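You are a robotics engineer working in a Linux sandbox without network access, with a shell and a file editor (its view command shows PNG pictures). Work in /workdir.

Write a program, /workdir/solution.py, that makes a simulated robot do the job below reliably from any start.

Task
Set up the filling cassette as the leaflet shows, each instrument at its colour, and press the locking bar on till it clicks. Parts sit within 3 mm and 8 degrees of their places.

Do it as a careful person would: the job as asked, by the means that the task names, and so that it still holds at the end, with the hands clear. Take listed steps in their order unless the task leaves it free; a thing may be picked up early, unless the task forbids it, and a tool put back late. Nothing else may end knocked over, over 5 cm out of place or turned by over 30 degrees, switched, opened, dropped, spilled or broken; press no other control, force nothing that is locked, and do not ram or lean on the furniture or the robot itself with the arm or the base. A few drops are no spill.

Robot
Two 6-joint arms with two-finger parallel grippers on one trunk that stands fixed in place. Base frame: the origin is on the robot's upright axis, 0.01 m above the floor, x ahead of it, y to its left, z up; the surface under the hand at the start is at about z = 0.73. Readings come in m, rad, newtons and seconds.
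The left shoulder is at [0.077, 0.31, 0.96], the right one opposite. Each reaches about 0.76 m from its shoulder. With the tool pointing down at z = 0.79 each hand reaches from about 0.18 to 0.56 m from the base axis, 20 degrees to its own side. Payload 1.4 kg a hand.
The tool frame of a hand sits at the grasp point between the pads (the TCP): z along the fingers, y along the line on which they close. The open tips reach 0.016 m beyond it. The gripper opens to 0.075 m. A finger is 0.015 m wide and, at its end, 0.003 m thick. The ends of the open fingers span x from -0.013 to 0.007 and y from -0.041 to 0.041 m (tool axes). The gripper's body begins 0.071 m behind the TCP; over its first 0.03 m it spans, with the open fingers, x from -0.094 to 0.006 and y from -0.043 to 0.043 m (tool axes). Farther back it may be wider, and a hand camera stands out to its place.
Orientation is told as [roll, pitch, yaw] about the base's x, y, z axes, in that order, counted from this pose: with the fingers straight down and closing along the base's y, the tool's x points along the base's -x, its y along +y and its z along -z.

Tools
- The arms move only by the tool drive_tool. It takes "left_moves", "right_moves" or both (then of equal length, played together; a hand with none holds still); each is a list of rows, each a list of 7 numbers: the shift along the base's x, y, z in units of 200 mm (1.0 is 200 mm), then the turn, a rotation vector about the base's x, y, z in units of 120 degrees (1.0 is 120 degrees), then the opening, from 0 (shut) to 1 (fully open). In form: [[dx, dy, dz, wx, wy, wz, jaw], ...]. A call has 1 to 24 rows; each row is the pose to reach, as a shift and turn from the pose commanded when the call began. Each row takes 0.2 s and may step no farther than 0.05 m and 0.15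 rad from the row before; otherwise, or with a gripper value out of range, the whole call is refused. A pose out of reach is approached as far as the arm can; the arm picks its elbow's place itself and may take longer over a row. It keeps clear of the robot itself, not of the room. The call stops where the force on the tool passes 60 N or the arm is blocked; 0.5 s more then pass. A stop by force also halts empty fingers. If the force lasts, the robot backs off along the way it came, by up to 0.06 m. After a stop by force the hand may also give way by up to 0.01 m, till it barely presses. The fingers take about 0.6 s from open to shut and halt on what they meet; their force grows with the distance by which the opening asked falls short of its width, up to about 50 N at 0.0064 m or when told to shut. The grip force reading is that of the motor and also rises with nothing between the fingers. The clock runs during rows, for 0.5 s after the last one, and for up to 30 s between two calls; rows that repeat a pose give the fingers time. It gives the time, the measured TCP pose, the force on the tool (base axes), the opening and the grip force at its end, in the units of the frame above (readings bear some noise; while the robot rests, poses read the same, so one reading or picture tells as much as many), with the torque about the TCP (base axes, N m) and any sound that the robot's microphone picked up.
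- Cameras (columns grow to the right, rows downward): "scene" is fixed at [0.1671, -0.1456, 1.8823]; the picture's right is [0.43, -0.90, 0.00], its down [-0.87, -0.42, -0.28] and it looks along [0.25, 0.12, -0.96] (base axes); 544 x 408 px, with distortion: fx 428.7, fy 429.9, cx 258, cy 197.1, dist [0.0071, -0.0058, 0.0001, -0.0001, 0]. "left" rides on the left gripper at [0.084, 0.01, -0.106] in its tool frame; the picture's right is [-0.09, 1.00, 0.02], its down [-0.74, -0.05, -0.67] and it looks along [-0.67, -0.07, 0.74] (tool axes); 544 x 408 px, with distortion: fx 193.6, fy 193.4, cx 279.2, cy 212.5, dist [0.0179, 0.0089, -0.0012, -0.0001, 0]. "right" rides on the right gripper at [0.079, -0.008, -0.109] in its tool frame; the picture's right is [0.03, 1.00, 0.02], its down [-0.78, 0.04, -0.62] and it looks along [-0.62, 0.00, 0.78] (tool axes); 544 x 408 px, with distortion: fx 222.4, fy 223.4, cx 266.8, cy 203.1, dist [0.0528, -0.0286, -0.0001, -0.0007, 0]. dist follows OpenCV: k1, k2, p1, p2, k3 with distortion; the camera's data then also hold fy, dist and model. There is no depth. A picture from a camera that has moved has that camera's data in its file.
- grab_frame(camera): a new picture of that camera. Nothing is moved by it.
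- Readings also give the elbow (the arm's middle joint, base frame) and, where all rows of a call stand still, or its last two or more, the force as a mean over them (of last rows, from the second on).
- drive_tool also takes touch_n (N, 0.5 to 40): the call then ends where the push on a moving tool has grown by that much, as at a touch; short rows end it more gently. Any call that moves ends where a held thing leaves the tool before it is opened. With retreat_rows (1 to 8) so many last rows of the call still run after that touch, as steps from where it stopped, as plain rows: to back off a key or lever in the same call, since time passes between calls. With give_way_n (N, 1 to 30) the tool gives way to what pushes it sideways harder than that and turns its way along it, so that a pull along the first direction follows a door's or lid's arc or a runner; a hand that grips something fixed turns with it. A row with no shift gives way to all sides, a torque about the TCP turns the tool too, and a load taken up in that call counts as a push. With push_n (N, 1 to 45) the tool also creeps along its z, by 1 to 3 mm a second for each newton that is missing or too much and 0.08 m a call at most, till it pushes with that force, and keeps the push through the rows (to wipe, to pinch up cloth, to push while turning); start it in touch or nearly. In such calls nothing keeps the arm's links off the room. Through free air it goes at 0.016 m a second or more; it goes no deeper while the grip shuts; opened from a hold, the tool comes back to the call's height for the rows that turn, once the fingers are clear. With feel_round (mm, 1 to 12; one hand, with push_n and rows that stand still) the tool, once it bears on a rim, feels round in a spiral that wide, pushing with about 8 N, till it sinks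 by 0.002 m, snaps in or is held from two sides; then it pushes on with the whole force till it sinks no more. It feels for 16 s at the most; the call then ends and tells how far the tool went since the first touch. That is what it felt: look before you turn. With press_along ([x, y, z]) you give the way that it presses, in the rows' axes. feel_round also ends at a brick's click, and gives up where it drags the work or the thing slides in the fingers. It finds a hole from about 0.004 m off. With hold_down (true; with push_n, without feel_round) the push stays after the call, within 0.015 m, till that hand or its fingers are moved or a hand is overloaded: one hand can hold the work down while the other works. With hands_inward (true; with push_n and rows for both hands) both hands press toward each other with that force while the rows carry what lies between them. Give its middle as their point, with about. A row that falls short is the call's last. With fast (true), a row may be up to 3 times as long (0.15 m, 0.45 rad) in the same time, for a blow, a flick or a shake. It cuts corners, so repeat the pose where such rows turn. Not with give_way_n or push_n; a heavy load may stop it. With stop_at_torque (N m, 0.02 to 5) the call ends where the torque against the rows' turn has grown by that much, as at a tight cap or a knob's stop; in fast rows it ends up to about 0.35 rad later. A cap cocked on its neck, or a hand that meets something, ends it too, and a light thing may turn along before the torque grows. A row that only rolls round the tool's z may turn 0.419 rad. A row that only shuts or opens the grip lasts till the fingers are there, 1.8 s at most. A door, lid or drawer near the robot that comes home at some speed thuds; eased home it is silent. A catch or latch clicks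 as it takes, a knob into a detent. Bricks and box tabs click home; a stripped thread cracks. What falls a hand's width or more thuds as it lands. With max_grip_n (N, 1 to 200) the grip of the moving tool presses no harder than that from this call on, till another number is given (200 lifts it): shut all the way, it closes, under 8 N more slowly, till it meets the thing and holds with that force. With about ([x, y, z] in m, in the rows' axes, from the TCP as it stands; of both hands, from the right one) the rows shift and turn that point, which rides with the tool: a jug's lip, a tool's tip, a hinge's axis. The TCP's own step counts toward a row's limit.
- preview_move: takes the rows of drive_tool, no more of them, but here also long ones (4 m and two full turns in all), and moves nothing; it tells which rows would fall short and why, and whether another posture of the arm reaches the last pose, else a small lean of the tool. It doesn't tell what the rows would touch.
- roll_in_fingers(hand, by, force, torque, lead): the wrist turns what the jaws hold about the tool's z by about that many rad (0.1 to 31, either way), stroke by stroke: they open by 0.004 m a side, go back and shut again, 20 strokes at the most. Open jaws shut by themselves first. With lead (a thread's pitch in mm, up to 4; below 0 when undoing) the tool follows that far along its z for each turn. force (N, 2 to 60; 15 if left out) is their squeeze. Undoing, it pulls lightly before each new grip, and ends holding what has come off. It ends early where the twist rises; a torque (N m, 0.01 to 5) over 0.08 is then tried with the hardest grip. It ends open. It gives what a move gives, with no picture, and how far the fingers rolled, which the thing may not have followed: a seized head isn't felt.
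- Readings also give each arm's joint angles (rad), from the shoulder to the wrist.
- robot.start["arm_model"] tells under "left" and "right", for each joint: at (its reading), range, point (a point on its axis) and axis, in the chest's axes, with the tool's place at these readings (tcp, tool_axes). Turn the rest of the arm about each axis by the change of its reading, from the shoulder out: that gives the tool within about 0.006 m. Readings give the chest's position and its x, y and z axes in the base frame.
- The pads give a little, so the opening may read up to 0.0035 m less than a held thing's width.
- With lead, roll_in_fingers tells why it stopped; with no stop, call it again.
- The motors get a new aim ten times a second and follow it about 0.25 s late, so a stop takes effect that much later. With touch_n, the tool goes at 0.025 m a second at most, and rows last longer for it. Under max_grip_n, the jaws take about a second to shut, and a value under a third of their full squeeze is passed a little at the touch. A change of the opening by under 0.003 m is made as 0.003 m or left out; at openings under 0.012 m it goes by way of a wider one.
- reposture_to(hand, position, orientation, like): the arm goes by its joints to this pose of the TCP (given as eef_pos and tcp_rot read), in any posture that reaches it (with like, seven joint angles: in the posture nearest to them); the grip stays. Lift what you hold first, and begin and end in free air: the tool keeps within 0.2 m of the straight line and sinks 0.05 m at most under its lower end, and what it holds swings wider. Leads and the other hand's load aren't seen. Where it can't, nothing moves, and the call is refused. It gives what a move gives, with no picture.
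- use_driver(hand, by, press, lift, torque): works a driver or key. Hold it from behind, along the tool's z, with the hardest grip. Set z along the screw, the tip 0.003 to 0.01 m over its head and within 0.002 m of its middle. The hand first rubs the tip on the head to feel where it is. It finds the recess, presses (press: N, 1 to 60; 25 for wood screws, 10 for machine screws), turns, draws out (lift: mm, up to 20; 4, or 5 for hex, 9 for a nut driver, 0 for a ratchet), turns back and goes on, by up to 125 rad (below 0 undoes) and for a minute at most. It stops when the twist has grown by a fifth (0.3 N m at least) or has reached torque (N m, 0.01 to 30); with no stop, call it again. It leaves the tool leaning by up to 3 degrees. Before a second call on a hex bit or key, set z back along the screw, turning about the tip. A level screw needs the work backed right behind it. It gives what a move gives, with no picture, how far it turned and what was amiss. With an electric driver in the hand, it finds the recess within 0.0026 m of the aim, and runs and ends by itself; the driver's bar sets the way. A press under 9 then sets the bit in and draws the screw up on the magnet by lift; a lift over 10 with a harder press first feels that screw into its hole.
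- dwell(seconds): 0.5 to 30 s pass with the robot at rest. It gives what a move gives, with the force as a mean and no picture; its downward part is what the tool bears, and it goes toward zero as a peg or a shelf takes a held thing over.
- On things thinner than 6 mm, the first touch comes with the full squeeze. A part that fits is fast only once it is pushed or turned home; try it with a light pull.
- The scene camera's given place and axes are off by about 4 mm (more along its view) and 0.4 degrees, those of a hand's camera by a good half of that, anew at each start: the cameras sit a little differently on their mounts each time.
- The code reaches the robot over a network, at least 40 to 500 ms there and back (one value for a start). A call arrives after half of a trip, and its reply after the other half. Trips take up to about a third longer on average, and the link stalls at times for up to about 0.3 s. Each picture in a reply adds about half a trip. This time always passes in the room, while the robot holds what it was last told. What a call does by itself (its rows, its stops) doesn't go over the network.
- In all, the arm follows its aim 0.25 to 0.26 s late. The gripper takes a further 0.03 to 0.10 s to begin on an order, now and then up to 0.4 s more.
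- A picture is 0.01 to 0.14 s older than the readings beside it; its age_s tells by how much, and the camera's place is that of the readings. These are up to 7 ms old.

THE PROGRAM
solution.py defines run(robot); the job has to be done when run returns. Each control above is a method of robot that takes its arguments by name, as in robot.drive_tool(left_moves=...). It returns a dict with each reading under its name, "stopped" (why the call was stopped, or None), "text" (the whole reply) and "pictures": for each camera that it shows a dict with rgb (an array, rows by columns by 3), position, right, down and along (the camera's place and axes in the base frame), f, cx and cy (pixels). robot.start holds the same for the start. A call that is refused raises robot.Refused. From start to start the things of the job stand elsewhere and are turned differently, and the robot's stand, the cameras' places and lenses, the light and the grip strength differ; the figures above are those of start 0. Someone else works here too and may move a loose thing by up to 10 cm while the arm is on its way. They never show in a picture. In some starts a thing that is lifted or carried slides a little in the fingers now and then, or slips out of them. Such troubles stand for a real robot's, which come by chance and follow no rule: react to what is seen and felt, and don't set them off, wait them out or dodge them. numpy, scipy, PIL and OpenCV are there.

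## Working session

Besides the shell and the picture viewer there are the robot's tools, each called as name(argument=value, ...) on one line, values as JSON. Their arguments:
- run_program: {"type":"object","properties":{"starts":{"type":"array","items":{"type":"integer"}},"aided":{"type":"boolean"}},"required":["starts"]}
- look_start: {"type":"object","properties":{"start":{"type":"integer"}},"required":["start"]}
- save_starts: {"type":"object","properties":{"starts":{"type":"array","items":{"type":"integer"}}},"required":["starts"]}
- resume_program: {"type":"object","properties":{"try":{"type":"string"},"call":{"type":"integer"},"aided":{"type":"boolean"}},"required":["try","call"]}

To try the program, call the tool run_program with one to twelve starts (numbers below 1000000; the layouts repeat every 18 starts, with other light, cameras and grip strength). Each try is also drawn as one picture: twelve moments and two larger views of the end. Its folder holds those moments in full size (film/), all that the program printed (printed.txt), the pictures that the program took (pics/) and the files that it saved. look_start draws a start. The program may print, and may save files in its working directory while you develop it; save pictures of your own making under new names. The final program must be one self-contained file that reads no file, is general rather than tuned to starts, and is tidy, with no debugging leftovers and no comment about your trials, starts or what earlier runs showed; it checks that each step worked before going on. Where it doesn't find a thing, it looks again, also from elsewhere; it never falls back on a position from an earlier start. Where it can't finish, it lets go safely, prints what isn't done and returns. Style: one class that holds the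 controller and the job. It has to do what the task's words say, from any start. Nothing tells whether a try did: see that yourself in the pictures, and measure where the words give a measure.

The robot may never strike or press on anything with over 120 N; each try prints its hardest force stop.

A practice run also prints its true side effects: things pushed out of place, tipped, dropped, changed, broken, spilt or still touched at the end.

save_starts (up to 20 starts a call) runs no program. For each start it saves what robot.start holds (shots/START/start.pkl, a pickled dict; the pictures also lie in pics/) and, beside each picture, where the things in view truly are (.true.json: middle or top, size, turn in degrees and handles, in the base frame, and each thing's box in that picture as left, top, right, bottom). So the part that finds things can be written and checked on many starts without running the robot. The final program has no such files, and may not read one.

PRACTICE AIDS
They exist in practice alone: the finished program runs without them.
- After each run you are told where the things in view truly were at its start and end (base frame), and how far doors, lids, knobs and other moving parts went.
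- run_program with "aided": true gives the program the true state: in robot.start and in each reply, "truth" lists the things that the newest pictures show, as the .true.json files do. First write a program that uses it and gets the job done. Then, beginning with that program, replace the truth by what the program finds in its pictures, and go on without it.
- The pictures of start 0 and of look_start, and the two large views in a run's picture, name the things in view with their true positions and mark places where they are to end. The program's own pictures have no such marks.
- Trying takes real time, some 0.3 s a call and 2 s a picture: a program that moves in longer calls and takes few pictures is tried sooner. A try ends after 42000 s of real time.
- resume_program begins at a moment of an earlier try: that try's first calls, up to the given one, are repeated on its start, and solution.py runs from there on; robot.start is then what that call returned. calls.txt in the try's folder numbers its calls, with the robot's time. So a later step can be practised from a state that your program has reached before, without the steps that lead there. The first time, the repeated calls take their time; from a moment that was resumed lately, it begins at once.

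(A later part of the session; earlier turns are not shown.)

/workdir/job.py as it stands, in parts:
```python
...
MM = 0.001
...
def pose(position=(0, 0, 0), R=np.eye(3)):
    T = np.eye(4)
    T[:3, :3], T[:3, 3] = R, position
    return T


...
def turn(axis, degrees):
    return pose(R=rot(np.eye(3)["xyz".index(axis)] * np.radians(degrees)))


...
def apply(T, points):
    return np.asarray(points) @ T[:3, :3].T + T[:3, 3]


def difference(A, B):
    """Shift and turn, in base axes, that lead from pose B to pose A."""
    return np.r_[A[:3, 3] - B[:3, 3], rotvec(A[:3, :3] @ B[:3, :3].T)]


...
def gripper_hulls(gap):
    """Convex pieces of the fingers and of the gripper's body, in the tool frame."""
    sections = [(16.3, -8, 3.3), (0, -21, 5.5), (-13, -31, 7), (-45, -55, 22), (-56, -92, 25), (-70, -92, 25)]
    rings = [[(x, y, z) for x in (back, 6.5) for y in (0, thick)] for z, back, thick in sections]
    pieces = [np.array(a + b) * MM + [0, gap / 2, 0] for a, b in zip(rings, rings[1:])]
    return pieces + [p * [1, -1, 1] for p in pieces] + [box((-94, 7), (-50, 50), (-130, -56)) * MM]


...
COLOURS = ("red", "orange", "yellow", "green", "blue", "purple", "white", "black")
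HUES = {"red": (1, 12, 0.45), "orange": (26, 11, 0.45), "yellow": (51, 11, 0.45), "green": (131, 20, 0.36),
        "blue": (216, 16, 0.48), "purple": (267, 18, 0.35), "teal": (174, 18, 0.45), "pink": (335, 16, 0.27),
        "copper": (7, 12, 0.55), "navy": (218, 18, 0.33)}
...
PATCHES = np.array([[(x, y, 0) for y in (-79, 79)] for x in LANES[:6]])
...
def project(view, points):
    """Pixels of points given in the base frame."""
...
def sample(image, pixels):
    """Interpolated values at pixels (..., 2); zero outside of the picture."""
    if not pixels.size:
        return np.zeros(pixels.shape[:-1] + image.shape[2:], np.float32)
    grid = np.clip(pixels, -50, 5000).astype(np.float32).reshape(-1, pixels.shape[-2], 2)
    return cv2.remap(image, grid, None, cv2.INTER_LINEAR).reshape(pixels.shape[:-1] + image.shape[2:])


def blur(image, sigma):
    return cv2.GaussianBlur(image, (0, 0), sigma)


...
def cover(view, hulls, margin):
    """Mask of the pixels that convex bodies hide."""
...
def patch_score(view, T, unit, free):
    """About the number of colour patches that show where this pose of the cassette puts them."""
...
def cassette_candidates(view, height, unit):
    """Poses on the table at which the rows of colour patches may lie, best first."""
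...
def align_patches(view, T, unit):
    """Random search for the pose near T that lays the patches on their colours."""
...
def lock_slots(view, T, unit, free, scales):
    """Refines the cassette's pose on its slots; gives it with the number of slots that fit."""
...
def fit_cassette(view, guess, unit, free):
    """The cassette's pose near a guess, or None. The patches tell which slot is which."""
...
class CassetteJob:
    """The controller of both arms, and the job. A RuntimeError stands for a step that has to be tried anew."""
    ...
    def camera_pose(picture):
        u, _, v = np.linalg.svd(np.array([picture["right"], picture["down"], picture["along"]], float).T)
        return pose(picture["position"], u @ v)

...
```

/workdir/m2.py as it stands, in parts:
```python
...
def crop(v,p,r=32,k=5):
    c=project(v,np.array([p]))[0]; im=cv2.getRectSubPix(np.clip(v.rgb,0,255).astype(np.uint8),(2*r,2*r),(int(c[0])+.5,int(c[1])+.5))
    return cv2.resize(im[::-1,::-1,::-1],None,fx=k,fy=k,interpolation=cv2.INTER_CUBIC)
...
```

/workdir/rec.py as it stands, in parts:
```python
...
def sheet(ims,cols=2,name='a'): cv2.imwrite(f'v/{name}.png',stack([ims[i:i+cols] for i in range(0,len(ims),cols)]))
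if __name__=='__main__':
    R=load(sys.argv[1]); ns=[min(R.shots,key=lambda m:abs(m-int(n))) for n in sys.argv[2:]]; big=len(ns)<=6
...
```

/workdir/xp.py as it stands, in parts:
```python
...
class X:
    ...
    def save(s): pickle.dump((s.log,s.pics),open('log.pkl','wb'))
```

```bash
cd /workdir && sed -n 130,400p src/3b_job.py
```

```text
    def judge(self, view, part, leeway):
        """Looks whether a part is in its seat; it counts as seated within the leeway of its place."""
        seat = self.seat(part)
        spreads = [np.diag([0.002, 0.0015, rise, 15 * rise, 15 * rise, 0.015]) for rise in (0.00005, 0.003)]
        fit, loose = (self.fit(view, part, seat, seat, spread) for spread in spreads)
        inside = convincing(part, fit) and (abs((inv(seat) @ fit.pose)[:3, 3]) < [0.007, 0.003, 0.003]).all()
        if inside and loose and loose.edge > fit.edge + 0.06:
            inside = self.offset(part, loose.pose, seat)[1] < 0.0035
        part.seated = inside and norm((inv(seat) @ fit.pose)[:2, 3] * [1, part.kind is not HANDLE]) < leeway
        log('  JUDGE', view.n, part.name, part.seated, fit and untwist(inv(seat) @ fit.pose)[:3] * 1e3, fit and '%.2f' % fit.edge)  #dev
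        if inside:
            part.pose = fit.pose
        return inside

    def detect(self, view, part, around, thorough, radius=0.4):
        """The best fit of a part within a radius of a place, or None; if thorough, also a toppled or doubtful one."""
        best, lead = None, -np.inf
        levels = [16, 3, 30][:2 + thorough] if part.kind is HANDLE else [5, 22][:1 + (thorough and part.kind.long)]
        heights = self.table + np.array(levels) * self.unit
        starts = [T for rest in part.kind.rests[:None if thorough or part.kind.long else 1] for height in heights
                  for T in part_candidates(view, part, rest, np.r_[around, height], self.unit)]
        for T in starts:
            away = norm(T[:2, 3] - around)
            for tilt in (0.005, 0.15)[:1 + thorough] if away < radius else ():
                fit = self.refit(view, part, T, 0.004 if part.kind.long else 0.0055, 0.004 + 0.03 * tilt, tilt)
                if fit and fit.share > 0.5 and self.possible(part, fit.pose):
                    score = credit(view, part, fit, self.unit) - 0.7 * tilt
                    score -= 0.1 * sum(norm((fit.pose - mirage)[:2, 3]) < 0.025 for mirage in part.mirages)
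                    if score > -0.2 * thorough and score - away > lead:
                        best, lead = fit, score - away
        return best if best and (thorough or best.share > 0.7) else None

    def possible(self, part, T):
        """Whether a part could lie at this pose: about on the table, within reach, and not where another part is."""
        middle = apply(T, part.kind.shape.corners.mean(0) * self.unit)
        for other in self.others(part):
            corners, own = other.kind.shape.corners, apply(inv(other.pose), middle) / self.unit
            margin = 10 if other.colour == part.colour or not (part.kind.long or other.kind.long) else 2
            if (abs(own - np.clip(own, corners.min(0), corners.max(0)))).sum() < margin:
                return False
        reach = min(norm((middle - shoulder(hand))[:2]) for hand in HANDS)
        return reach < 0.72 and -0.008 < self.foot(part, T) - self.table < 0.04

    def adopt(self, view, part, fit):
        """Takes a fit as the part's pose. The mirror counts as found only when it shows at which end its head is."""
        part.pose = fit and self.grounded(view, part, self.at_rest(part, fit.pose))
        if fit and len(part.turns) == 1:
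            lead = mirror_lead(view, part.pose, self.unit)
            lead += 0 if part.last is None else 0.06 * part.pose[:3, 0] @ part.last[:3, 0]
            log('    mirror', lead)  #dev
            part.pose = None if abs(lead) < 0.04 else part.pose @ turn("z", 0 if lead > 0 else 180)
        if part.pose is not None: log('  found', view.n, part.name, part.pose[:3, 3] * 1e3, part.pose[2, :3])  #dev

    def look_at(self, aim, away, heading=0):
        """A picture of a place on the table by the hand that gets there best; None if neither does."""
        poses, costs = [], []
        for yaw in range(-90, 91, 15):
            for pitch in range(-20, 31, 10):
                T = pose(aim) @ turn("z", yaw) @ turn("y", -pitch) @ DOWN
                poses.append(T @ pose(np.array([0.33, 0, -0.94]) * away - [0.08, 0, -0.11]))
                too_low = poses[-1][2, 3] < self.table + 0.08
                costs.append(abs(pitch + 5) / 20 + abs(yaw - heading) / 60 + 100 * too_low)
        costs = np.array([costs + reach_cost(hand, np.array(poses)) for hand in HANDS])
        costs += [[norm(self.tool(hand)[:2, 3] - aim[:2])] for hand in HANDS]
        if costs.min() > 100:
            return None
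        side, index = np.unravel_index(costs.argmin(), costs.shape)
        self.bring_in(HANDS[side], poses[index])
        return self.look(HANDS[side])

    def confirm(self, first, part, least):
        """Looks at a find from another side too, and keeps the pose with most credit in both, if that is enough."""
        found, heading = part.pose, np.degrees(np.arctan2(-first.tool[0, 1], first.tool[1, 1]))
        second = self.look_at(found[:3, 3], 0.19, heading - np.copysign(55, heading))
        if second:
            rival = self.detect(second, part, found[:2, 3], True, 0.04)
            pairs = []
            for T in (found, rival.pose) if rival else (found,):
                for tilt in (0.005, 0.1):
                    fit = self.refit(first, part, T, 0.003, 0.006, tilt, 0.03)
                    pairs.append((fit, self.refit(second, part, fit.pose if fit else T, 0.003, 0.006, tilt, 0.03)))
            credits = [credit(first, part, a, self.unit) + credit(second, part, b, self.unit)
                       - (10 * distance(a.pose, b.pose, 0.01) if a and b else 0.05) for a, b in pairs]
            log('  confirm', second.n, np.round(credits, 2).tolist())  #dev
            a, b = pairs[np.argmax(credits)] if max(credits) > least else (None, None)
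            self.adopt(second if b else first, part, b or a)
        part.mirages += [] if part.colour in HUES else [found]

    def search(self, part):
        """Looks where the part was last, or beside its fellows, and from there on over the table."""
        fellows = [other for other in self.parts if (other.kind is HANDLE) == (part.kind is HANDLE)]
        places = [np.array([x, y]) for x in (0.3, 0.42, 0.54) for y in np.arange(-0.54, 0.5, 0.17)]
        lost, visited = part.last is not None, []
        part.lost_at = part.last if part.lost_at is None or not part.mirages else part.lost_at
        for count in range(16):
            near = [other.pose[:2, 3] for other in fellows if other.pose is not None and not other.seated]
            likely = self.cassette[:2, 3] + ([0, 0.3] if part.kind is HANDLE else [0.02, -0.32])
            likely = (part.lost_at if count else part.last)[:2, 3] if lost else np.mean(near, 0) if near else likely
            fresh = [p for p in [likely + [x, 0] for x in (0, 0.07, -0.075)] + places
                     if all(norm((p - seen) * [1, 0.6]) > 0.05 for seen in visited)]
            place = min(fresh or places, key=lambda p: norm(p - likely))
            visited.append(place)
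            away = 0.27 if part.kind is HANDLE and (count or not lost) else 0.22
            view = self.look_at(np.r_[place, self.table + 0.02], away, self.chance.normal(0, 30) * (count > 1))
            log(' search', part.name, place * 1e3)  #dev
            thorough = lost or count > 2
            if view and lost:
                self.survey(view, part, place)
            for other in sorted(fellows if view else (), key=lambda fellow: fellow.colour not in HUES):
                if other.pose is None:
                    self.adopt(view, other, self.detect(view, other, place, other is part and thorough))
            if part.pose is not None and thorough:
                self.confirm(view, part, -0.2 - 0.01 * count)
            if part.pose is not None:
                return
        part.last, part.mirages = part.lost_at, []
        raise RuntimeError(f"the {part.name} was not found")

    def survey(self, view, part, place):
        """Measures anew the loose parts that lie around a part's place."""
        for other in self.others(part):
            if not other.seated and norm(other.pose[:2, 3] - place) < 0.08:
                fit = self.refit(view, other, other.pose, 0.003, 0.005, ease=0.03)
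                if fit and fit.share > 0.5:
                    other.pose = self.at_rest(other, fit.pose)
                doubtful = not fit or other.kind is STAND and fit.edge < 0.55
                if doubtful and outline(view, other.kind.shape, other.pose, self.unit, ()).share > 0.7:
                    rival = self.detect(view, other, other.pose[:2, 3], other.colour in HUES, 0.12)
                    if merit(rival) > merit(fit) + 0.1:
                        self.adopt(view, other, rival)

    # ------------------------------------------------------------ planning

    def obstacles(self, part):
        solids = [apply(self.cassette, solid * self.unit) for solid in CASSETTE]
        return solids + [solid for other in self.others(part) for solid in self.solids(other)]

    def empty_slots(self):
        """The poses in which instruments lay in the drying tray."""
        return [T for kind, T in self.vacated if kind is HANDLE and T[2, 3] > self.table + 0.013]

    def room(self, part, T, slack=0):
        """What stands around a part at this pose, with an ample margin and a tight one, less the slack in mm."""
        foot, middle = self.foot(part, T), T[:3, 3]
        ground = min(foot, self.table + 0.007)
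        solids = [box((-1, 2), (-1, 1), (ground,))] + self.obstacles(part)
        if part.kind is HANDLE and foot > self.table + 0.009 and not self.over_cassette(T):
            slot = next((S for S in self.empty_slots() if abs((inv(S) @ T)[1, 3]) < 0.016), self.at_rest(part, T))
            solids += [apply(slot, rib * self.unit) for rib in RACK_RIBS]
        tight = cv2.erode(relief(middle, solids, MM), None, iterations=2 * slack) - slack * MM
        return Record(middle=middle, reliefs=[np.maximum(tight, ground), relief(middle, solids, 4.5 * MM)])

    def best_move(self, part, start, goals, boldness=0.0):
        """The best hand, grip and end pose for carrying a part from a start to one place; or None."""
        tools, widths, costs = grips(part.kind, start, self.unit)
        costs = costs + boldness * self.chance.random(len(costs))
        ends = goals[:, None] @ tools
        total = np.array([costs + reach_cost(hand, start @ tools) + reach_cost(hand, ends) for hand in HANDS])
        total += lean_cost(start @ tools) + lean_cost(ends)
        usable = np.isfinite(total).any((0, 1))
        if not usable.any():
            return None
        room = self.room(part, start, self.slack)
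        for play, cost in ((PLAY, 0), (PLAY / 2, 3)):
            crowded = cost + crowding(room, start @ tools[usable], widths[usable] + 2 * play)
            if np.isfinite(crowded).any():
                break
        total[..., usable] += crowded
        h, t, g = np.unravel_index(np.argsort(total, None)[:1500], total.shape)
        total = total[h, t, g] + crowding(self.room(part, goals[0]), ends[t, g], widths[g] + 2 * PLAY)
        i = total.argmin()
        move = Record(hand=HANDS[h[i]], grip=tools[g[i]], width=widths[g[i]], opening=widths[g[i]] + 2 * play,
                      goal=goals[t[i]], cost=total[i])
        return move if np.isfinite(move.cost) else None

    def stopovers(self, part):
        """Free places where a part can be set down in order to take it anew."""
        size = part.kind.shape.corners.max()
        spots = [T for kind, T in self.vacated if (kind is HANDLE) == (part.kind is HANDLE)
                 and kind.shape.corners.max() > 0.7 * size]
        if not part.kind.long:
            spots += [T @ pose(ALONG * x) for kind, T in self.vacated if kind is RAIL for x in (-0.06, 0.06)]
        if part.kind is RAIL and abs(part.pose[2, 2]) < 0.7:
            spots += [self.cassette @ pose(np.array([x, 0, 19]) * self.unit) @ turn("z", 90) for x in (-76, -24, 54)]
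        if part.kind is RAIL and part.pose[2, 2] < 0.7:
            spots += [self.cassette @ pose(np.array([-24, y, 0]) * self.unit) for y in (-19, 19)]
        if part.kind is HANDLE:
            spots += [self.seat(other) for other in self.parts if other.kind is HANDLE]
            spots += [self.cassette @ pose(np.array([-24, 0, 5]) * self.unit)]
        elif not self.over_cassette(part.pose):
            spots += [self.upright(part, part.pose)]
        points = (part.kind.shape.points[::7] * [1, 0.8, 0] + [0, 0, 3]) * self.unit
        solids = self.obstacles(part)
        return [T for T in spots if intrusion(relief(T[:3, 3], solids, 0.2 * MM), T[:3, 3], apply(T, points)) < 0]

    def upright(self, part, T):
        """The pose in which a part would stand where it lies."""
        return self.levelled(T, self.foot(part, T))

    def tipped_up(self, part, lying, spot):
        """Poses over a spot from which a part that lay so, let go, falls a quarter turn nearer to upright."""
        R, poses = lying[:3, :3], []
        axis = np.cross(R[:, 2], UP) if R[2, 2] > -0.7 else R[:, 0]
        angle = np.arccos(R[2, 2]) if R[2, 2] > -0.7 else np.pi / 2
        standing = rot(axis / norm(axis) * angle) @ R
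        heading = np.arctan2(spot[1, 0], spot[0, 0]) - np.arctan2(standing[1, 0], standing[0, 0])
        falls_easily = part.kind is BAR or part.kind is RAIL and R[2, 2] < -0.7
        for yaw in heading + np.radians((0, 180) if part.kind.long else range(0, 360, 30)):
            for tilt in np.radians([25, 35, 42] if falls_easily else [23, 28, 31] if part.kind.long else [12, 24]):
                T = pose(spot[:3, 3], rot(UP * yaw) @ rot(axis / norm(axis) * (angle - tilt)) @ R)
                poses.append(raised(T, spot[2, 3] - self.foot(part, T)))
        return np.array(poses)

    def laid_ready(self, part, spot):
        """Poses on a spot in which a toppled part lies as now: if long, along it, else with its top to the robot."""
        lying = resting(part.kind, pose(R=self.at_rest(part, part.pose, 0.5)[:3, :3]), self.unit)
        axis, wanted = (lying[:, 0], spot[:, 0]) if part.kind.long else (lying[:, 2], -ALONG)
        angle = np.degrees(np.arctan2(wanted[1], wanted[0]) - np.arctan2(axis[1], axis[0]))
        yaws = (0, 180) if part.kind.long else range(-80, 81, 32)
        return np.array([pose(spot[:3, 3]) @ turn("z", angle + yaw) @ lying for yaw in yaws])

    def relaying(self, part, spots, boldness):
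        """The move that lays a toppled part where it can best be tipped up; or None."""
        moves = []
        for spot in spots:
            for goal in self.laid_ready(part, spot):
                move = self.best_move(part, part.pose, goal[None], boldness)
                if move and distance(goal, part.pose, 0.05) > 0.015:
                    then = self.best_move(part, goal, self.tipped_up(part, goal, spot))
                    move.cost += then.cost if then else 20
                    moves.append(move)
        return min(moves, key=lambda option: option.cost, default=None)

    def plan(self, part, boldness):
        """The next move that brings the part to its seat, or nearer to it; or None."""
        seats = self.seat(part) @ np.array(part.turns)
        toppled = part.kind is not HANDLE and part.pose[2, 2] < 0.7
        best = final = self.best_move(part, part.pose, seats, boldness)
        spots = self.stopovers(part) if best is None or best.cost > 4.5 else []
        for spot in spots:
            goals = self.tipped_up(part, part.pose, spot) if toppled else spot @ np.array(part.kind.turns)
            first = self.best_move(part, part.pose, goals, boldness)
            second = first and self.best_move(part, spot if toppled else first.goal, seats)
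            if second and (best is None or first.cost + second.cost + 2 < best.cost):
                best = first
                best.cost += second.cost + 2
        if toppled and best is None:
            best = self.relaying(part, spots, boldness)
        if best:
            best.final, best.guided = best is final, self.over_cassette(best.goal)
            best.relative = inv(self.cassette) @ best.goal
        return best
```

```bash
cd /workdir && cat src/3c_job.py; cat dev/full.py; cat ed.py
```

```text
    # ------------------------------------------------------------ taking

    def near_seat(self, part):
        return max(self.offset(part, part.pose, self.seat(part))) < 0.008

    def approach(self, part, boldness):
        """Brings a hand over the part and measures it there; gives the move."""
        for _ in range(3):
            move = self.plan(part, boldness)
            if move is None:
                self.make_room(part)
                self.slack = min(self.slack + 1, 4)
                raise RuntimeError(f"no grip brings the {part.name} to its place")
            log('PLAN', self.robot.n, part.name, move.hand, angles(part.pose @ move.grip), '>', angles(move.goal @ move.grip), 'cost %.1f' % move.cost, apply(move.grip, PAD) * 1e3, '' if move.final else move.goal[:3, 3] * 1e3)  #dev
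            planned = part.pose @ move.grip
            self.bring_in(move.hand, raised(planned, 0.055))
            view = self.look(move.hand)
            if self.over_cassette(part.pose):
                self.sight_cassette(view)
            move.inside = self.near_seat(part) and self.judge(view, part, 0)
            if not move.inside:
                self.locate(view, part)
            self.survey(view, part, part.pose[:2, 3])
            grasp = part.pose @ move.grip
            crowded = crowding(self.room(part, part.pose, self.slack), grasp[None], np.array([move.opening]))
            if distance(grasp, planned, 0.05) < 0.01 and np.isfinite(crowded):
                return move
        raise RuntimeError(f"the {part.name} could not be measured")

    def gaps(self, part, T, half):
        """The ways from a part's points to a level rectangle with these half sides."""
        points = apply(inv(T) @ part.pose, part.kind.shape.points * self.unit)[:, :2]
        return (np.clip(points, -half * self.unit, half * self.unit) - points) @ T[:3, :2].T

    def make_room(self, part):
        """Draws the cassette or the drying tray a little away from a part that lies against it."""
        empty = self.empty_slots()
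        racked = [other for other in self.others(part) if other.kind is HANDLE and not self.over_cassette(other.pose)]
        options = [(WALL, self.gaps(part, self.cassette, OUTLINE))]
        options += [(RIB, self.gaps(part, T, RACK_OUTLINE)) for T in empty + [other.pose for other in racked]]
        fixture, gaps = min(options, key=lambda pair: norm(pair[1].mean(0)) + self.dragged.count(pair[0].name) // 2)
        if self.over_cassette(part.pose) or norm(gaps, axis=1).min() > 0.02 or norm(gaps.mean(0)) < MM:
            return
        if fixture is WALL:
            walls = [self.cassette @ pose(ACROSS * y * self.unit) for y in (-93, 93)]
            change = self.drag(WALL, walls, gaps.mean(0))
            return self.move_cassette(change @ self.cassette)
        change = self.drag(RIB, empty, gaps.mean(0))
        self.vacated = [(kind, change @ T if kind is HANDLE else T) for kind, T in self.vacated]
        for other in racked:
            other.pose = change @ other.pose

    def drag(self, fixture, places, way):
        """Grips a wall or a rib at the best of these places, and draws it a little this way; gives the shift."""
        change = pose(way * [1, 1, 0] / norm(way[:2]) * 0.014)
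        moves = [move for T in places if (move := self.best_move(fixture, T, (change @ T)[None]))]
        if not moves or self.dragged.count(fixture.name) > 1:
            return np.eye(4)
        move = min(moves, key=lambda option: option.cost)
        hand, grip = move.hand, inv(change @ self.cassette) @ move.goal @ move.grip
        log('ROOM', self.robot.n, fixture.name, hand, angles(self.cassette @ grip), change[:3, 3] * 1e3)  #dev
        self.bring_in(hand, raised(self.cassette @ grip, 0.035))
        if fixture is WALL:
            self.sight_cassette(self.look(hand))
        self.set_jaw(hand, move.opening)
        if not self.close_on(hand, self.cassette @ grip, 0.016):
            return np.eye(4)
        self.dragged.append(fixture.name)
        start = self.tool(hand)
        for _ in range(9):
            if norm((self.tool(hand) - start)[:2, 3]) < 0.013:
                self.shift(hand, 0.35 * untwist(change))
        self.steer(hand, self.tool(hand), 0)
        log('  dragged', difference(self.tool(hand), start) * 1e3, self.gap(hand), self.reply[hand + '_contact_force']); self.look(hand)  #dev
        return pose((self.tool(hand) - start)[:3, 3] * [1, 1, 0])

    def close_on(self, hand, grasp, above):
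        """Lowers the open fingers from this height to a grasp, and shuts them; tells whether they got there."""
        self.settle(hand, raised(grasp, above), 0.001)
        self.sink(hand, raised(grasp, 0.0005))
        if self.reply[hand + "_contact_force"][2] < 20:
            self.settle(hand, grasp, 0.0009)
        log('   at grasp', difference(self.tool(hand), grasp) * 1e3)  #dev
        arrived = self.tool(hand)[2, 3] < grasp[2, 3] + 0.003
        if arrived:
            self.set_jaw(hand, 0, max_grip_n=GRIP_FORCE)
        return arrived

    def pick(self, part, move):
        hand, planned = move.hand, part.pose @ move.grip
        self.set_jaw(hand, move.opening)
        tip = apply(planned, gripper_points(move.width))[:, 2].min()
        above = np.vstack(self.solids(part))[:, 2].max() - tip + 0.005
        self.move(hand, raised(planned, above + 0.002), step=0.015)
        if move.inside:
            self.sight_cassette(self.look(hand))
        else:
            self.locate(self.look(hand), part, just_seen=True)
        grasp = part.pose @ move.grip
        if distance(grasp, planned, 0.04) > 0.0075:
            raise RuntimeError(f"the {part.name} has moved")
        if not self.close_on(hand, grasp, above):
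            self.let_go(hand)
            self.make_room(part)
            raise RuntimeError("the fingers met something on their way down")
        log('   gap %.1f' % ((self.gap(hand) - move.width) * 1e3), self.reply[hand + '_grip_force'])  #dev
        if abs(self.gap(hand) - move.width + MM) > 3.5 * MM:
            raise RuntimeError(f"the {part.name} is not in the fingers")
        view = self.look(hand)
        if move.inside:
            self.sight_cassette(view)
        part.last, part.mirages, self.slack = part.pose, [], 0
        self.take_hold(view, part, move.grip)
        if not self.over_cassette(part.last) and not any(norm(T - part.last) < 0.02 for _, T in self.vacated):
            self.vacated.append((part.kind, self.at_rest(part, part.last) if part.kind is HANDLE
                                 else self.upright(part, part.last)))

    def fit_held(self, view, slide, pivot):
        """A fit of the held part, which may have slid and turned in the fingers by about this much; or None."""
        arm = self.arms[view.name]
        part, guess = arm.held, view.tool @ arm.anchor
        spread = np.diag([slide, 0.3 * min(slide, 0.002), slide, 0.01, pivot, 0.01])
        fit = fit_part(view, part, guess, view.tool @ pose(PAD), spread, self.unit, self.screens(part))
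        log_fit(view, part, guess, fit)  #dev
        return fit if convincing(part, fit) else None

    def take_hold(self, view, part, grip):
        """Notes how a part sits in the fingers. A rail shrinks in the grip, so its distance stays as it was."""
        arm = self.arms[view.name]
        hold = inv(view.tool) @ part.pose
        hold = pose(-ACROSS * apply(hold @ grip, PAD)[1]) @ hold
        arm.held, arm.anchor, arm.lifted = part, hold, False
        for slide in (0.003 if part.kind is RAIL else 0.002, 0.001):
            fit = self.fit_held(view, slide, 0.05 if part.kind is RAIL else 0.017)
            arm.anchor = inv(view.tool) @ fit.pose if fit else arm.anchor
        sight = (PAD - arm.mount[:3, 3]) / norm(PAD - arm.mount[:3, 3])
        farther = sight @ (apply(hold @ grip, PAD) - apply(arm.anchor @ grip, PAD))
        arm.bias = pose(sight * (farther if part.kind is RAIL else part.kind.looms * MM))
        arm.hold = arm.bias @ arm.anchor

    def sight_held(self, view):
        """Measures how the part sits in the fingers. The farther it seems to have slid, the better that must fit."""
        arm = self.arms[view.name]
        best = self.fit_held(view, 0.0008, 0.017)
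        for slide in (0.003, 0.009):
            fit = self.fit_held(view, slide, 25 * slide)
            if fit and (not best or fit.edge > best.edge + 0.05):
                slid = max(self.offset(arm.held, fit.pose, view.tool @ arm.anchor))
                if merit(fit) - 15 * min(slid, 0.015) > max(merit(best) + 0.07, 0.6):
                    best, arm.anchor = fit, inv(view.tool) @ fit.pose
                    log('   SLID', view.n)  #dev
        arm.hold = arm.bias @ (inv(view.tool) @ best.pose if best else arm.anchor)
        arm.held.pose = view.tool @ arm.hold

    # ------------------------------------------------------------ setting down

    def carry(self, hand, goal, height):
        """Takes the held part to this height over a goal, just clear of everything; higher if it may tip."""
        arm = self.arms[hand]
        part, here, there = arm.held, self.tool(hand), goal @ inv(arm.hold)
        lever = norm((apply(part.pose, part.kind.shape.corners.mean(0) * self.unit) - apply(here, PAD))[:2])
        top = max(solid[:, 2].max() for solid in self.obstacles(part)) + np.clip(1.8 * lever, 0.012, 0.04)
        load = np.vstack(self.solids(part, arm.hold) + gripper_hulls(self.gap(hand)))
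        up, down = (max(top - apply(T, load)[:, 2].min(), 0.014, least) for T, least in ((here, 0), (there, height)))
        arm.lifted = True
        self.move(hand, raised(here, 0.012), step=0.006)
        self.move(hand, raised(here, up), raised(there, down), raised(there, height), step=0.025)

    def measure(self, move):
        """Sees the held part and the cassette in one picture, and from that the pose that the part is to end in."""
        part = self.arms[move.hand].held
        if self.gap(move.hand) < 0.5 * move.width:
            raise RuntimeError(f"the {part.name} has slipped out")
        view = self.look(move.hand)
        self.sight_held(view)
        if move.guided:
            self.sight_cassette(view)
            move.goal = self.cassette @ move.relative
        if len(part.turns) > 2 and move.goal[2, 2] > 0.999:
            spin = inv(move.goal) @ part.pose
            move.goal = move.goal @ pose(R=rot(UP * np.arctan2(spin[1, 0], spin[0, 0])))
        log('   error', view.n, untwist(inv(move.goal) @ part.pose) * 1e3)  #dev

    def align(self, move, aside, tolerance):
        """Steers the held part till it hangs at this offset from its goal."""
        arm = self.arms[move.hand]
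        for count in range(4):
            sideways, vertical = self.offset(arm.held, arm.held.pose, pose(aside) @ move.goal)
            if sideways < tolerance * (1 + 0.2 * count) and vertical < 0.0028:
                return
            target = pose(aside) @ move.goal @ inv(arm.hold)
            if joints(move.hand, target)[1] < 0:
                raise RuntimeError(f"the {arm.held.name} has turned too far in the fingers")
            self.settle(move.hand, target, 0.75 * tolerance)
            self.measure(move)

    def lower(self, part, move):
        """Carries the part to its goal and lowers it; where it meets an edge, lifts it and tries a little aside."""
        hand, arm, entry = move.hand, self.arms[move.hand], part.kind.entry * self.unit
        self.carry(hand, move.goal, entry + 0.016)
        for aside in np.outer([0, 0, 1.5, -1.5, 3, -3], self.tool(hand)[:3, 0] * [MM, MM, 0]):
            self.measure(move)
            self.align(move, UP * (entry + 0.004) + aside, part.kind.aim * MM if move.guided else 2 * MM)
            self.sink(hand, pose(aside) @ move.goal @ inv(arm.hold))
            self.measure(move)
            sideways, vertical = self.offset(part, part.pose, move.goal)
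            log('   down %.1f %.1f' % (sideways * 1e3, vertical * 1e3), self.reply[hand + '_contact_force'])  #dev
            if vertical < entry - 0.0028 or self.clicked or not move.final:
                arm.lifted = False
                return
            self.shift(hand, np.r_[0, 0, entry + 0.006, 0, 0, 0])
        raise RuntimeError(f"the {part.name} does not go in")

    def put(self, part, move):
        """Sets the held part down where the move ends. One that is in its seat already need not be lifted."""
        if not (move.final and move.inside and (part.kind is HANDLE or part.kind is BAR)):
            self.lower(part, move)
        if part.kind is BAR and move.final:
            self.press(move.hand)
        elif part.kind is HANDLE and move.final:
            self.centre(move)
        self.let_go(move.hand)

    def centre(self, move):
        """Moves an instrument along its notches, just off their bottom, till it will come to lie midway."""
        arm = self.arms[move.hand]
        toward_camera = pose(0.7 * self.tool(move.hand)[:3, 0] * [MM, MM, 0])
        for count in range(4):
            seat = self.seat(arm.held)
            along, across, high = (inv(seat) @ toward_camera @ arm.held.pose)[:3, 3]
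            if abs(along) < 0.0007 + 0.0001 * count and high < 0.003:
                return
            self.steer(move.hand, pose(seat[:3, :3] @ [-along, -across / 2, 0.0015 - high]) @ self.tool(move.hand), 0.8)
            self.measure(move)

    def push(self, hand, start, force, rows):
        """Pushes down from a commanded pose. The wrist turns against its lean, so that the work is not shoved away."""
        command, q = self.arms[hand].command, joints(hand, start)[0]
        braced = q + [0, 0, 0, 0.006 * force * (np.pi - q[1:4].sum()), 0, 0]
        change = difference(nudged(start, difference(chain(hand, braced)[0], chain(hand, q)[0])), command)
        poses = [nudged(command, change * min(2 * (k + 1) / rows, 1)) for k in range(rows)]
        self.drive(hand, poses, push_n=force, press_along=[0, 0, -1])

    def press(self, hand):
        """Pushes down, harder each time, till the click is heard; then takes the push off."""
        arm, start = self.arms[hand], self.arms[hand].command
        self.set_jaw(hand, 0, max_grip_n=200)
        for force in (8, 18, 30, 45):
            if not self.clicked:
                self.push(hand, start, force, 8)
                log('   pressed', force, self.reply[hand + '_contact_force'], difference(self.read(hand), arm.command) * 1e3)  #dev
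        for depth in () if self.clicked else (0.004, 0.004, -0.008):
            self.shift(hand, np.r_[0, 0, -depth, 0, 0, 0])
            log('   pressed', 50, self.reply[hand + '_contact_force'], difference(self.read(hand), arm.command) * 1e3)  #dev
        self.push(hand, start, 2, 12)
        arm.doubt = 1.0
        log('   after', self.reply[hand + '_contact_force'], difference(self.read(hand), arm.command) * 1e3); self.look(hand)  #dev

    def let_go(self, hand):
        """Opens the fingers a little and lifts the hand clear."""
        arm = self.arms[hand]
        arm.held = None
        if arm.jaw == 0:
            self.set_jaw(hand, self.gap(hand) + 2 * PLAY + MM)
        if self.tool(hand)[2, 3] < self.table + 0.07:
            self.shift(hand, np.r_[0, 0, 0.015, 0, 0, 0])
            self.move(hand, raised(self.tool(hand), 0.04))
            log('   clear', difference(self.read(hand), arm.command) * 1e3)  #dev

    def back_out(self, hand):
        """After a setback: a part that is still carried goes back where it came from, and the hand lets go."""
        arm = self.arms[hand]
        with suppress(RuntimeError):
            if arm.held and arm.lifted and self.gap(hand) > 0.004:
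                self.carry(hand, arm.held.last, 0.008)
                self.shift(hand, np.r_[0, 0, -0.008, 0, 0, 0], touch_n=8)
        for _ in range(2):
            with suppress(RuntimeError):
                return self.let_go(hand)

    # ------------------------------------------------------------ the steps

    def inspect(self, place, heading=0):
        """A picture from above of a place in the cassette, with the cassette measured in it."""
        aim = apply(self.cassette, np.array([place[0], place[1], 15]) * self.unit)
        view = self.look_at(aim, 0.19, heading) or self.look_at(aim, 0.26, heading)
        if view is None:
            raise RuntimeError("the cassette is out of reach")
        self.sight_cassette(view)
        return view

    def verify(self, part, leeway):
        """Looks how a part sits. Edges behind it can make it seem lifted, so two looks from the sides outvote one."""
        view = self.inspect(part.place)
        if self.judge(view, part, leeway):
            return
        self.locate(view, part)
        for heading in self.chance.normal([-45, 45], 12) if self.near_seat(part) else ():
            self.judge(self.inspect(part.place, heading), part, leeway)
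            if not part.seated:
                return

    def attempt(self, part, boldness, leeway):
        """One move of a part toward its seat, and a look at how it sits."""
        if self.astray:
            self.regain_cassette()
        if part.pose is None:
            self.search(part)
        move = self.approach(part, boldness)
        self.clicked = False
        self.pick(part, move)
        self.put(part, move)
        part.last = part.pose
        if move.final:
            self.verify(part, leeway)

    def install(self, part):
        """Brings a part to its seat, in as many moves as it takes."""
        count, setbacks = 0, []
        while not part.seated:
            if count > 14 or len(setbacks) > 8:
                raise RuntimeError(setbacks[-1] if setbacks else f"the {part.name} does not come to sit in its place")
            try:
                self.attempt(part, 0.3 * len(setbacks) + 0.1 * count, min(part.kind.leeway + 0.1 * count, 2.7) * MM)
            except RuntimeError as error:
                log('SETBACK', self.robot.n, error)  #dev
                setbacks.append(str(error))
                for hand in HANDS:
                    self.back_out(hand)
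                if part.pose is not None:
                    part.last, part.pose = part.pose, None
            if part.kind is BAR:
                part.seated = self.clicked
            count += 1

    def review(self):
        """Looks over the whole cassette: is each part still in its seat?"""
        spots = np.array([-76, 28, 110])
        for x in spots:
            if self.astray:
                self.regain_cassette()
            view = self.inspect([x, 0])
            for part in self.parts:
                if part.seated and x == spots[abs(spots - part.place[0]).argmin()]:
                    self.judge(view, part, (1.7 if part.kind is HANDLE else 2.6) * MM)

    def assemble(self):
        """The leaflet's steps. The bar goes on only when all else is seen in its seat."""
        contents = self.parts[:-1]
        self.calibrate()
        for part in self.parts:
            with suppress(RuntimeError):
                if part.pose is None:
                    self.search(part)
        for _ in range(3):
            for part in contents:
                self.install(part)
            with suppress(RuntimeError):
                self.review()
                if all(part.seated for part in contents):
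                    break
        for part in self.parts:
            self.install(part)

    def run(self):
        try:
            self.assemble()
            print("The cassette is set up, and the locking bar has clicked.")
        except (RuntimeError, self.robot.Refused) as error:
            print(f"Stopped: {error}. Not done: {', '.join(part.name for part in self.parts if not part.seated)}.")
        for hand in HANDS:
            with suppress(RuntimeError, self.robot.Refused):
                self.back_out(hand)
                self.park(hand)


def run(robot):
    CassetteJob(robot).run()
import traceback
def run(robot):
    tap = Tap(robot); j = CassetteJob(tap); t = time.time(); shots = {}
    look = j.look
    def spy(camera):
        v = look(camera); w = copy.copy(v); w.maps = {}; w.rgb = tap.rec[-1][2]['pictures'][camera]['rgb']; w.free = np.packbits(v.free > .5)
        w.balance = j.balance.get(camera); w.truth = tap.truth; w.cassette = j.cassette; w.parts = [(p.pose, p.seated) for p in j.parts]
        a = j.arms.get(camera); w.held = None if not a or not a.held else (next(i for i, p in enumerate(j.parts) if p is a.held), a.hold); w.gap = a and j.gap(camera); w.command = a and a.command
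        shots[v.n] = w; return v
    j.look = spy
    try: j.run()
    except Exception: log(traceback.format_exc()); print(traceback.format_exc()[-600:] if 'Enough' not in traceback.format_exc() else '')
    j.look('scene')
    print('real %.0f s, %d calls, %d pictures, not seated:' % (time.time() - t, tap.n, len(shots)), [p.name for p in j.parts if not p.seated])
    calls = [(n, k, {a: b for a, b in r.items() if a not in ('pictures', 'truth')}) for n, k, r in tap.rec]
    pickle.dump(dict(shots=shots, calls=calls, unit=j.unit, table=j.table, vacated=[T for _, T in j.vacated], arms={h: Record(**{**vars(a), 'held': None}) for h, a in j.arms.items()}), open('rec.pkl', 'wb'))
def sub(p,*pairs):
    p='src/'+p+'.py'; s=open(p).read()
    for a,b in zip(pairs[::2],pairs[1::2]):
        assert s.count(a)==1,(p,a[:60],s.count(a))
        s=s.replace(a,b)
    open(p,'w').write(s)
def between(p,a,b,new):
    p='src/'+p+'.py'; s=open(p).read(); i=s.index(a); k=s.index(b,i) if b else len(s)
    open(p,'w').write(s[:i]+new+s[k:])
```

```bash
cd /workdir && cat rec.py | head -40 && cat > x2.py <<'E'
import os; os.environ['OFFLINE']='1'
import json, sys
from job import *
from PIL import Image
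def load(f, mount):
    p=json.load(open(f+'.json')); rgb=np.array(Image.open(f+'.png').convert('RGB')).astype(np.float32)
    K=np.array([[p['f'],0,p['cx']],[0,p['fy'],p['cy']],[0,0,1]])
    v=Record(name='right',rgb=rgb,K=K,dist=np.array(p['dist']),camera=CassetteJob.camera_pose(p),free=np.ones(rgb.shape[:2],np.float32),maps={})
    v.tool=v.camera@inv(mount); v.free-=cover(v,[apply(v.tool,h) for h in gripper_hulls(.075)],2); return v
mount=pose([0.079,-0.008,-0.109],np.array([[0.03,1,0.02],[-.78,.04,-.62],[-.62,0,.78]]).T)
u,_,w=np.linalg.svd(mount[:3,:3]); mount[:3,:3]=u@w
G=pose([.469,.002,.742])@turn('z',-80)
if __name__=='__main__':
  for f in ['025','028','030','033']:
    v=load('runs/047_start200/pics/%s_right'%f,mount)
    print(f)
    for c in [G]+cassette_candidates(v,G[2,3],MM):
        A=align_patches(v,c,MM); T,n=lock_slots(v,A,MM,v.free,(1.5,.6))
        print('  cand',difference(c,G)*1e3,'->',difference(A,G)*1e3,'ps %.2f'%patch_score(v,A,MM,v.free),'slots',n,'ps %.2f'%patch_score(v,T,MM,v.free), fit_cassette(v,A,MM,v.free) is not None)
E
python3 x2.py
```

```text
import os,sys; os.environ['OFFLINE']='1'
from job import *
import pickle,glob,time
from tomo import stack
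np.set_printoptions(precision=1,suppress=True,linewidth=200)
def load(run):
    d=sorted(glob.glob(f'runs/{run}*'))[0]; R=Record(**pickle.load(open(d+'/rec.pkl','rb'))); R.dir=d; return R
def view(R,n):
    v=copy.copy(R.shots[n]); v.rgb=v.rgb.astype(np.float32)*(1 if v.balance is None else v.balance); v.free=np.unpackbits(v.free).reshape(408,544).astype(np.float32); v.maps={}; return v
def state(R,n):
    v=view(R,n); j=CassetteJob.__new__(CassetteJob); j.unit=R.unit; j.table=R.table; j.vacated=[]; j.slack=0; j.cassette=v.cassette; j.parts=make_parts(); j.arms=copy.deepcopy(R.arms); j.robot=Record(n=n); j.chance=np.random.default_rng(0)
    for p,(T,s) in zip(j.parts,v.parts): p.pose,p.seated=T,s
    if v.held: a=j.arms[v.name]; a.held=j.parts[v.held[0]]; a.hold=v.held[1]
    return j,v
def thing(v,name):
    L=[t for t in v.truth if t['name'].startswith(name)]; return L[0] if L else None
def pic(v,marks=(),k=1.5,crop=(0,0,544,240)):
    x0,y0,x1,y1=crop; im=cv2.resize(np.clip(v.rgb[y0:y1,x0:x1,::-1],0,255).astype(np.uint8),None,fx=k,fy=k,interpolation=cv2.INTER_CUBIC)
    for px,c in marks:
        for p in px: cv2.circle(im,tuple(np.round(((p-[x0,y0]+.5)*k-.5)*8).astype(int).tolist()),5,c,-1,cv2.LINE_AA,3)
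    im=np.ascontiguousarray(im[::-1,::-1]); cv2.putText(im,str(v.n),(4,18),0,.6,(0,255,255),2); return im
def sheet(ims,cols=2,name='a'): cv2.imwrite(f'v/{name}.png',stack([ims[i:i+cols] for i in range(0,len(ims),cols)]))
if __name__=='__main__':
    R=load(sys.argv[1]); ns=[min(R.shots,key=lambda m:abs(m-int(n))) for n in sys.argv[2:]]; big=len(ns)<=6
    sheet([pic(view(R,n),k=1.5 if big else 1) for n in ns],2 if big else 3)
025
  cand [0. 0. 0. 0. 0. 0.] -> [ 14.7  14.7   3.7  51.2  -7.7 -50.9] ps 1.27 slots 102 ps 2.40 True
  cand [  13.    30.     0.     0.     0.  -174.5] -> [  16.8   23.    -0.7  -16.8  -66.9 -103.9] ps 1.37 slots 107 ps 2.40 True
  cand [33.  6.  0.  0.  0. -0.] -> [ 15.2  14.4   5.1  45.1   7.4 -36.6] ps 1.04 slots 17 ps 1.85 True
  cand [ -11.   250.     0.     0.     0.  3141.6] -> [ -12.6  244.3    2.8  -13.7    5.8 3136.4] ps 1.48 slots 23 ps 1.82 True
028
  cand [0. 0. 0. 0. 0. 0.] -> [  2.6  14.1  -2.6  50.7   0.2 -54.9] ps 0.36 slots 38 ps 0.05 False
  cand [  -55.    386.      0.     -0.     -0.  -2268.9] -> [  -59.1   372.7     6.4    42.3     7.4 -2264.3] ps 0.23 slots 0 ps 0.23 False
  cand [ 189.   242.     0.     0.     0.  1483.5] -> [ 177.5  253.9   -3.3   14.4    5.3 1505. ] ps 0.16 slots 0 ps 0.16 False
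  cand [  -67.    218.      0.     -0.     -0.  -1658.1] -> [  -61.    221.8     5.6    17.1     5.6 -1667.5] ps 0.20 slots 0 ps 0.20 False
030
  cand [0. 0. 0. 0. 0. 0.] -> [ 20.9   9.4  12.4  27.1 -19.3 -48.9] ps 0.71 slots 0 ps 0.71 False
  cand [-143.     2.     0.     0.     0.   -87.3] -> [-136.3   -3.2    6.4   13.6  -15.3  -78.8] ps 0.76 slots 0 ps 0.76 False
  cand [29. 30.  0.  0.  0. -0.] -> [ 25.6  26.1  -2.8  20.5  35.4 -35.6] ps 0.77 slots 6 ps 0.66 False
  cand [   97.   -354.      0.     -0.     -0.  -2181.7] -> [   96.9  -360.2    -2.6   -18.8   -11.8 -2181.2] ps 0.75 slots 0 ps 0.75 False
033
  cand [0. 0. 0. 0. 0. 0.] -> [ 32.5  12.   12.1  21.5 -27.6 -33.4] ps 0.92 slots 31 ps 1.12 True
  cand [197.   50.    0.    0.    0.  -87.3] -> [196.5  46.1   3.4  -0.6  -5.3 -80.5] ps 0.90 slots 0 ps 0.90 False
  cand [41. 22.  0.  0.  0. -0.] -> [ 33.9  14.7   9.7  26.1  -5.4 -28.1] ps 1.03 slots 33 ps 1.12 True
  cand [  -23.     82.      0.     -0.     -0.  -1832.6] -> [  -20.5    71.1     5.8    41.4   -33.  -1812.9] ps 0.20 slots 0 ps 0.20 False
```

```bash
cd /workdir && cat > x3.py <<'E'
from x2 import *
def hs(rgb):
    a, b = rgb[..., 0] - 0.5 * (rgb[..., 1] + rgb[..., 2]), 0.866 * (rgb[..., 1] - rgb[..., 2])
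    return np.degrees(np.arctan2(b,a))%360, np.hypot(a, b) / (rgb.max(-1) + 12)
for f in ['025_right','033_right','004_left']:
    v=load('runs/047_start200/pics/%s'%f,mount)
    T=fit_cassette(v,align_patches(v,G,MM),MM,v.free); print(f)
    for c,P in zip(COLOURS,PATCHES):
        rgb=sample(blur(v.rgb,.6),project(v,apply(T,P*MM))[None])[0]; h,s=hs(rgb); print(' ',c,HUES[c],rgb.round().tolist(),h,s.round(2).tolist())
v=load('runs/047_start200/pics/030_right',mount); r=blur(v.rgb,.6)
for n,ps in dict(teal=[(130,57),(175,47),(100,47)],pink=[(60,65),(135,88),(150,97),(200,118)],navy=[(155,122),(147,134)],copper=[(200,157),(205,165)]).items():
    rgb=np.array([r[y,x] for x,y in ps]); h,s=hs(rgb); print(n,HUES[n],rgb.round().tolist(),h,s.round(2).tolist())
print(np.histogram(v.rgb[:200,:,0],bins=np.arange(200,258,4))[0]);print(np.histogram(v.rgb[:200,:,1],bins=np.arange(200,258,4))[0])
im=Image.open('runs/047_start200/pics/030_right.png').crop((0,0,300,200)).resize((1200,800),Image.BICUBIC)
a=np.array(im).astype(float); b=np.clip((a-200)*255/55,0,255); Image.fromarray(np.vstack([a,b]).astype(np.uint8)).resize((900,1200)).save('v/a.png')
E
python3 x3.py
```

```text
025_right
  red (1, 12, 0.45) [[253.0, 107.0, 92.0], [246.0, 109.0, 95.0]] [4.7 4.9] [0.5799999833106995, 0.5600000023841858]
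  orange (26, 11, 0.45) [[255.0, 220.0, 122.0], [251.0, 227.0, 118.0]] [45.5 49.9] [0.44999998807907104, 0.4699999988079071]
  yellow (51, 11, 0.45) [[253.0, 253.0, 188.0], [253.0, 252.0, 164.0]] [60.1 59.4] [0.25, 0.33000001311302185]
  green (131, 20, 0.36) [[254.0, 255.0, 254.0], [177.0, 252.0, 190.0]] [100.  129.2] [0.0, 0.25999999046325684]
  blue (216, 16, 0.48) [[254.0, 255.0, 254.0], [152.0, 202.0, 247.0]] [144.9 208.4] [0.0, 0.3199999928474426]
  purple (267, 18, 0.35) [[255.0, 254.0, 254.0], [242.0, 173.0, 249.0]] [319.6 295.3] [0.0, 0.2800000011920929]
033_right
  red (1, 12, 0.45) [[0.0, 0.0, 0.0], [244.0, 109.0, 95.0]] [0.  5.1] [0.0, 0.5600000023841858]
  orange (26, 11, 0.45) [[0.0, 0.0, 0.0], [253.0, 225.0, 112.0]] [ 0.  49.4] [0.0, 0.49000000953674316]
  yellow (51, 11, 0.45) [[0.0, 0.0, 0.0], [252.0, 254.0, 154.0]] [ 0.  60.6] [0.0, 0.3700000047683716]
  green (131, 20, 0.36) [[0.0, 0.0, 0.0], [175.0, 250.0, 187.0]] [  0.  128.6] [0.0, 0.27000001072883606]
  blue (216, 16, 0.48) [[0.0, 0.0, 0.0], [146.0, 191.0, 244.0]] [  0.  212.4] [0.0, 0.33000001311302185]
  purple (267, 18, 0.35) [[227.0, 160.0, 252.0], [238.0, 172.0, 248.0]] [284.7 293.3] [0.3100000023841858, 0.2800000011920929]
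004_left
  red (1, 12, 0.45) [[0.0, 0.0, 0.0], [152.0, 57.0, 52.0]] [0.  2.4] [0.0, 0.5899999737739563]
  orange (26, 11, 0.45) [[0.0, 0.0, 0.0], [192.0, 137.0, 56.0]] [ 0.  36.4] [0.0, 0.5799999833106995]
  yellow (51, 11, 0.45) [[0.0, 0.0, 0.0], [200.0, 201.0, 87.0]] [ 0.  60.6] [0.0, 0.5299999713897705]
  green (131, 20, 0.36) [[70.0, 149.0, 91.0], [77.0, 163.0, 102.0]] [134.9 136.1] [0.4399999976158142, 0.4399999976158142]
  blue (216, 16, 0.48) [[53.0, 106.0, 161.0], [58.0, 116.0, 175.0]] [210.6 210.2] [0.5400000214576721, 0.5400000214576721]
  purple (267, 18, 0.35) [[108.0, 90.0, 155.0], [120.0, 98.0, 171.0]] [255.4 256.9] [0.3499999940395355, 0.36000001430511475]
teal (174, 18, 0.45) [[69.0, 137.0, 132.0], [125.0, 252.0, 252.0], [74.0, 153.0, 150.0]] [176.7 180.1 178.2] [0.4399999976158142, 0.47999998927116394, 0.4699999988079071]
pink (335, 16, 0.27) [[253.0, 253.0, 253.0], [213.0, 130.0, 149.0], [217.0, 132.0, 150.0], [255.0, 254.0, 255.0]] [180.5 347.8 348.4 298. ] [0.0, 0.33000001311302185, 0.3400000035762787, 0.0]
navy (218, 18, 0.33) [[121.0, 116.0, 140.0], [18.0, 35.0, 70.0]] [249.8 221.8] [0.14000000059604645, 0.5600000023841858]
copper (7, 12, 0.55) [[255.0, 97.0, 68.0], [254.0, 121.0, 95.0]] [8.3 8.7] [0.6499999761581421, 0.550000011920929]
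[ 1125  2132  2936  2641  4015  6011  6504  4650  4127  2942  2164  1959  2706 48373]
[ 2037  1526  1319  1230  1440  1749  3109  5968  6840  5001  3002  2665  3873 44198]
```

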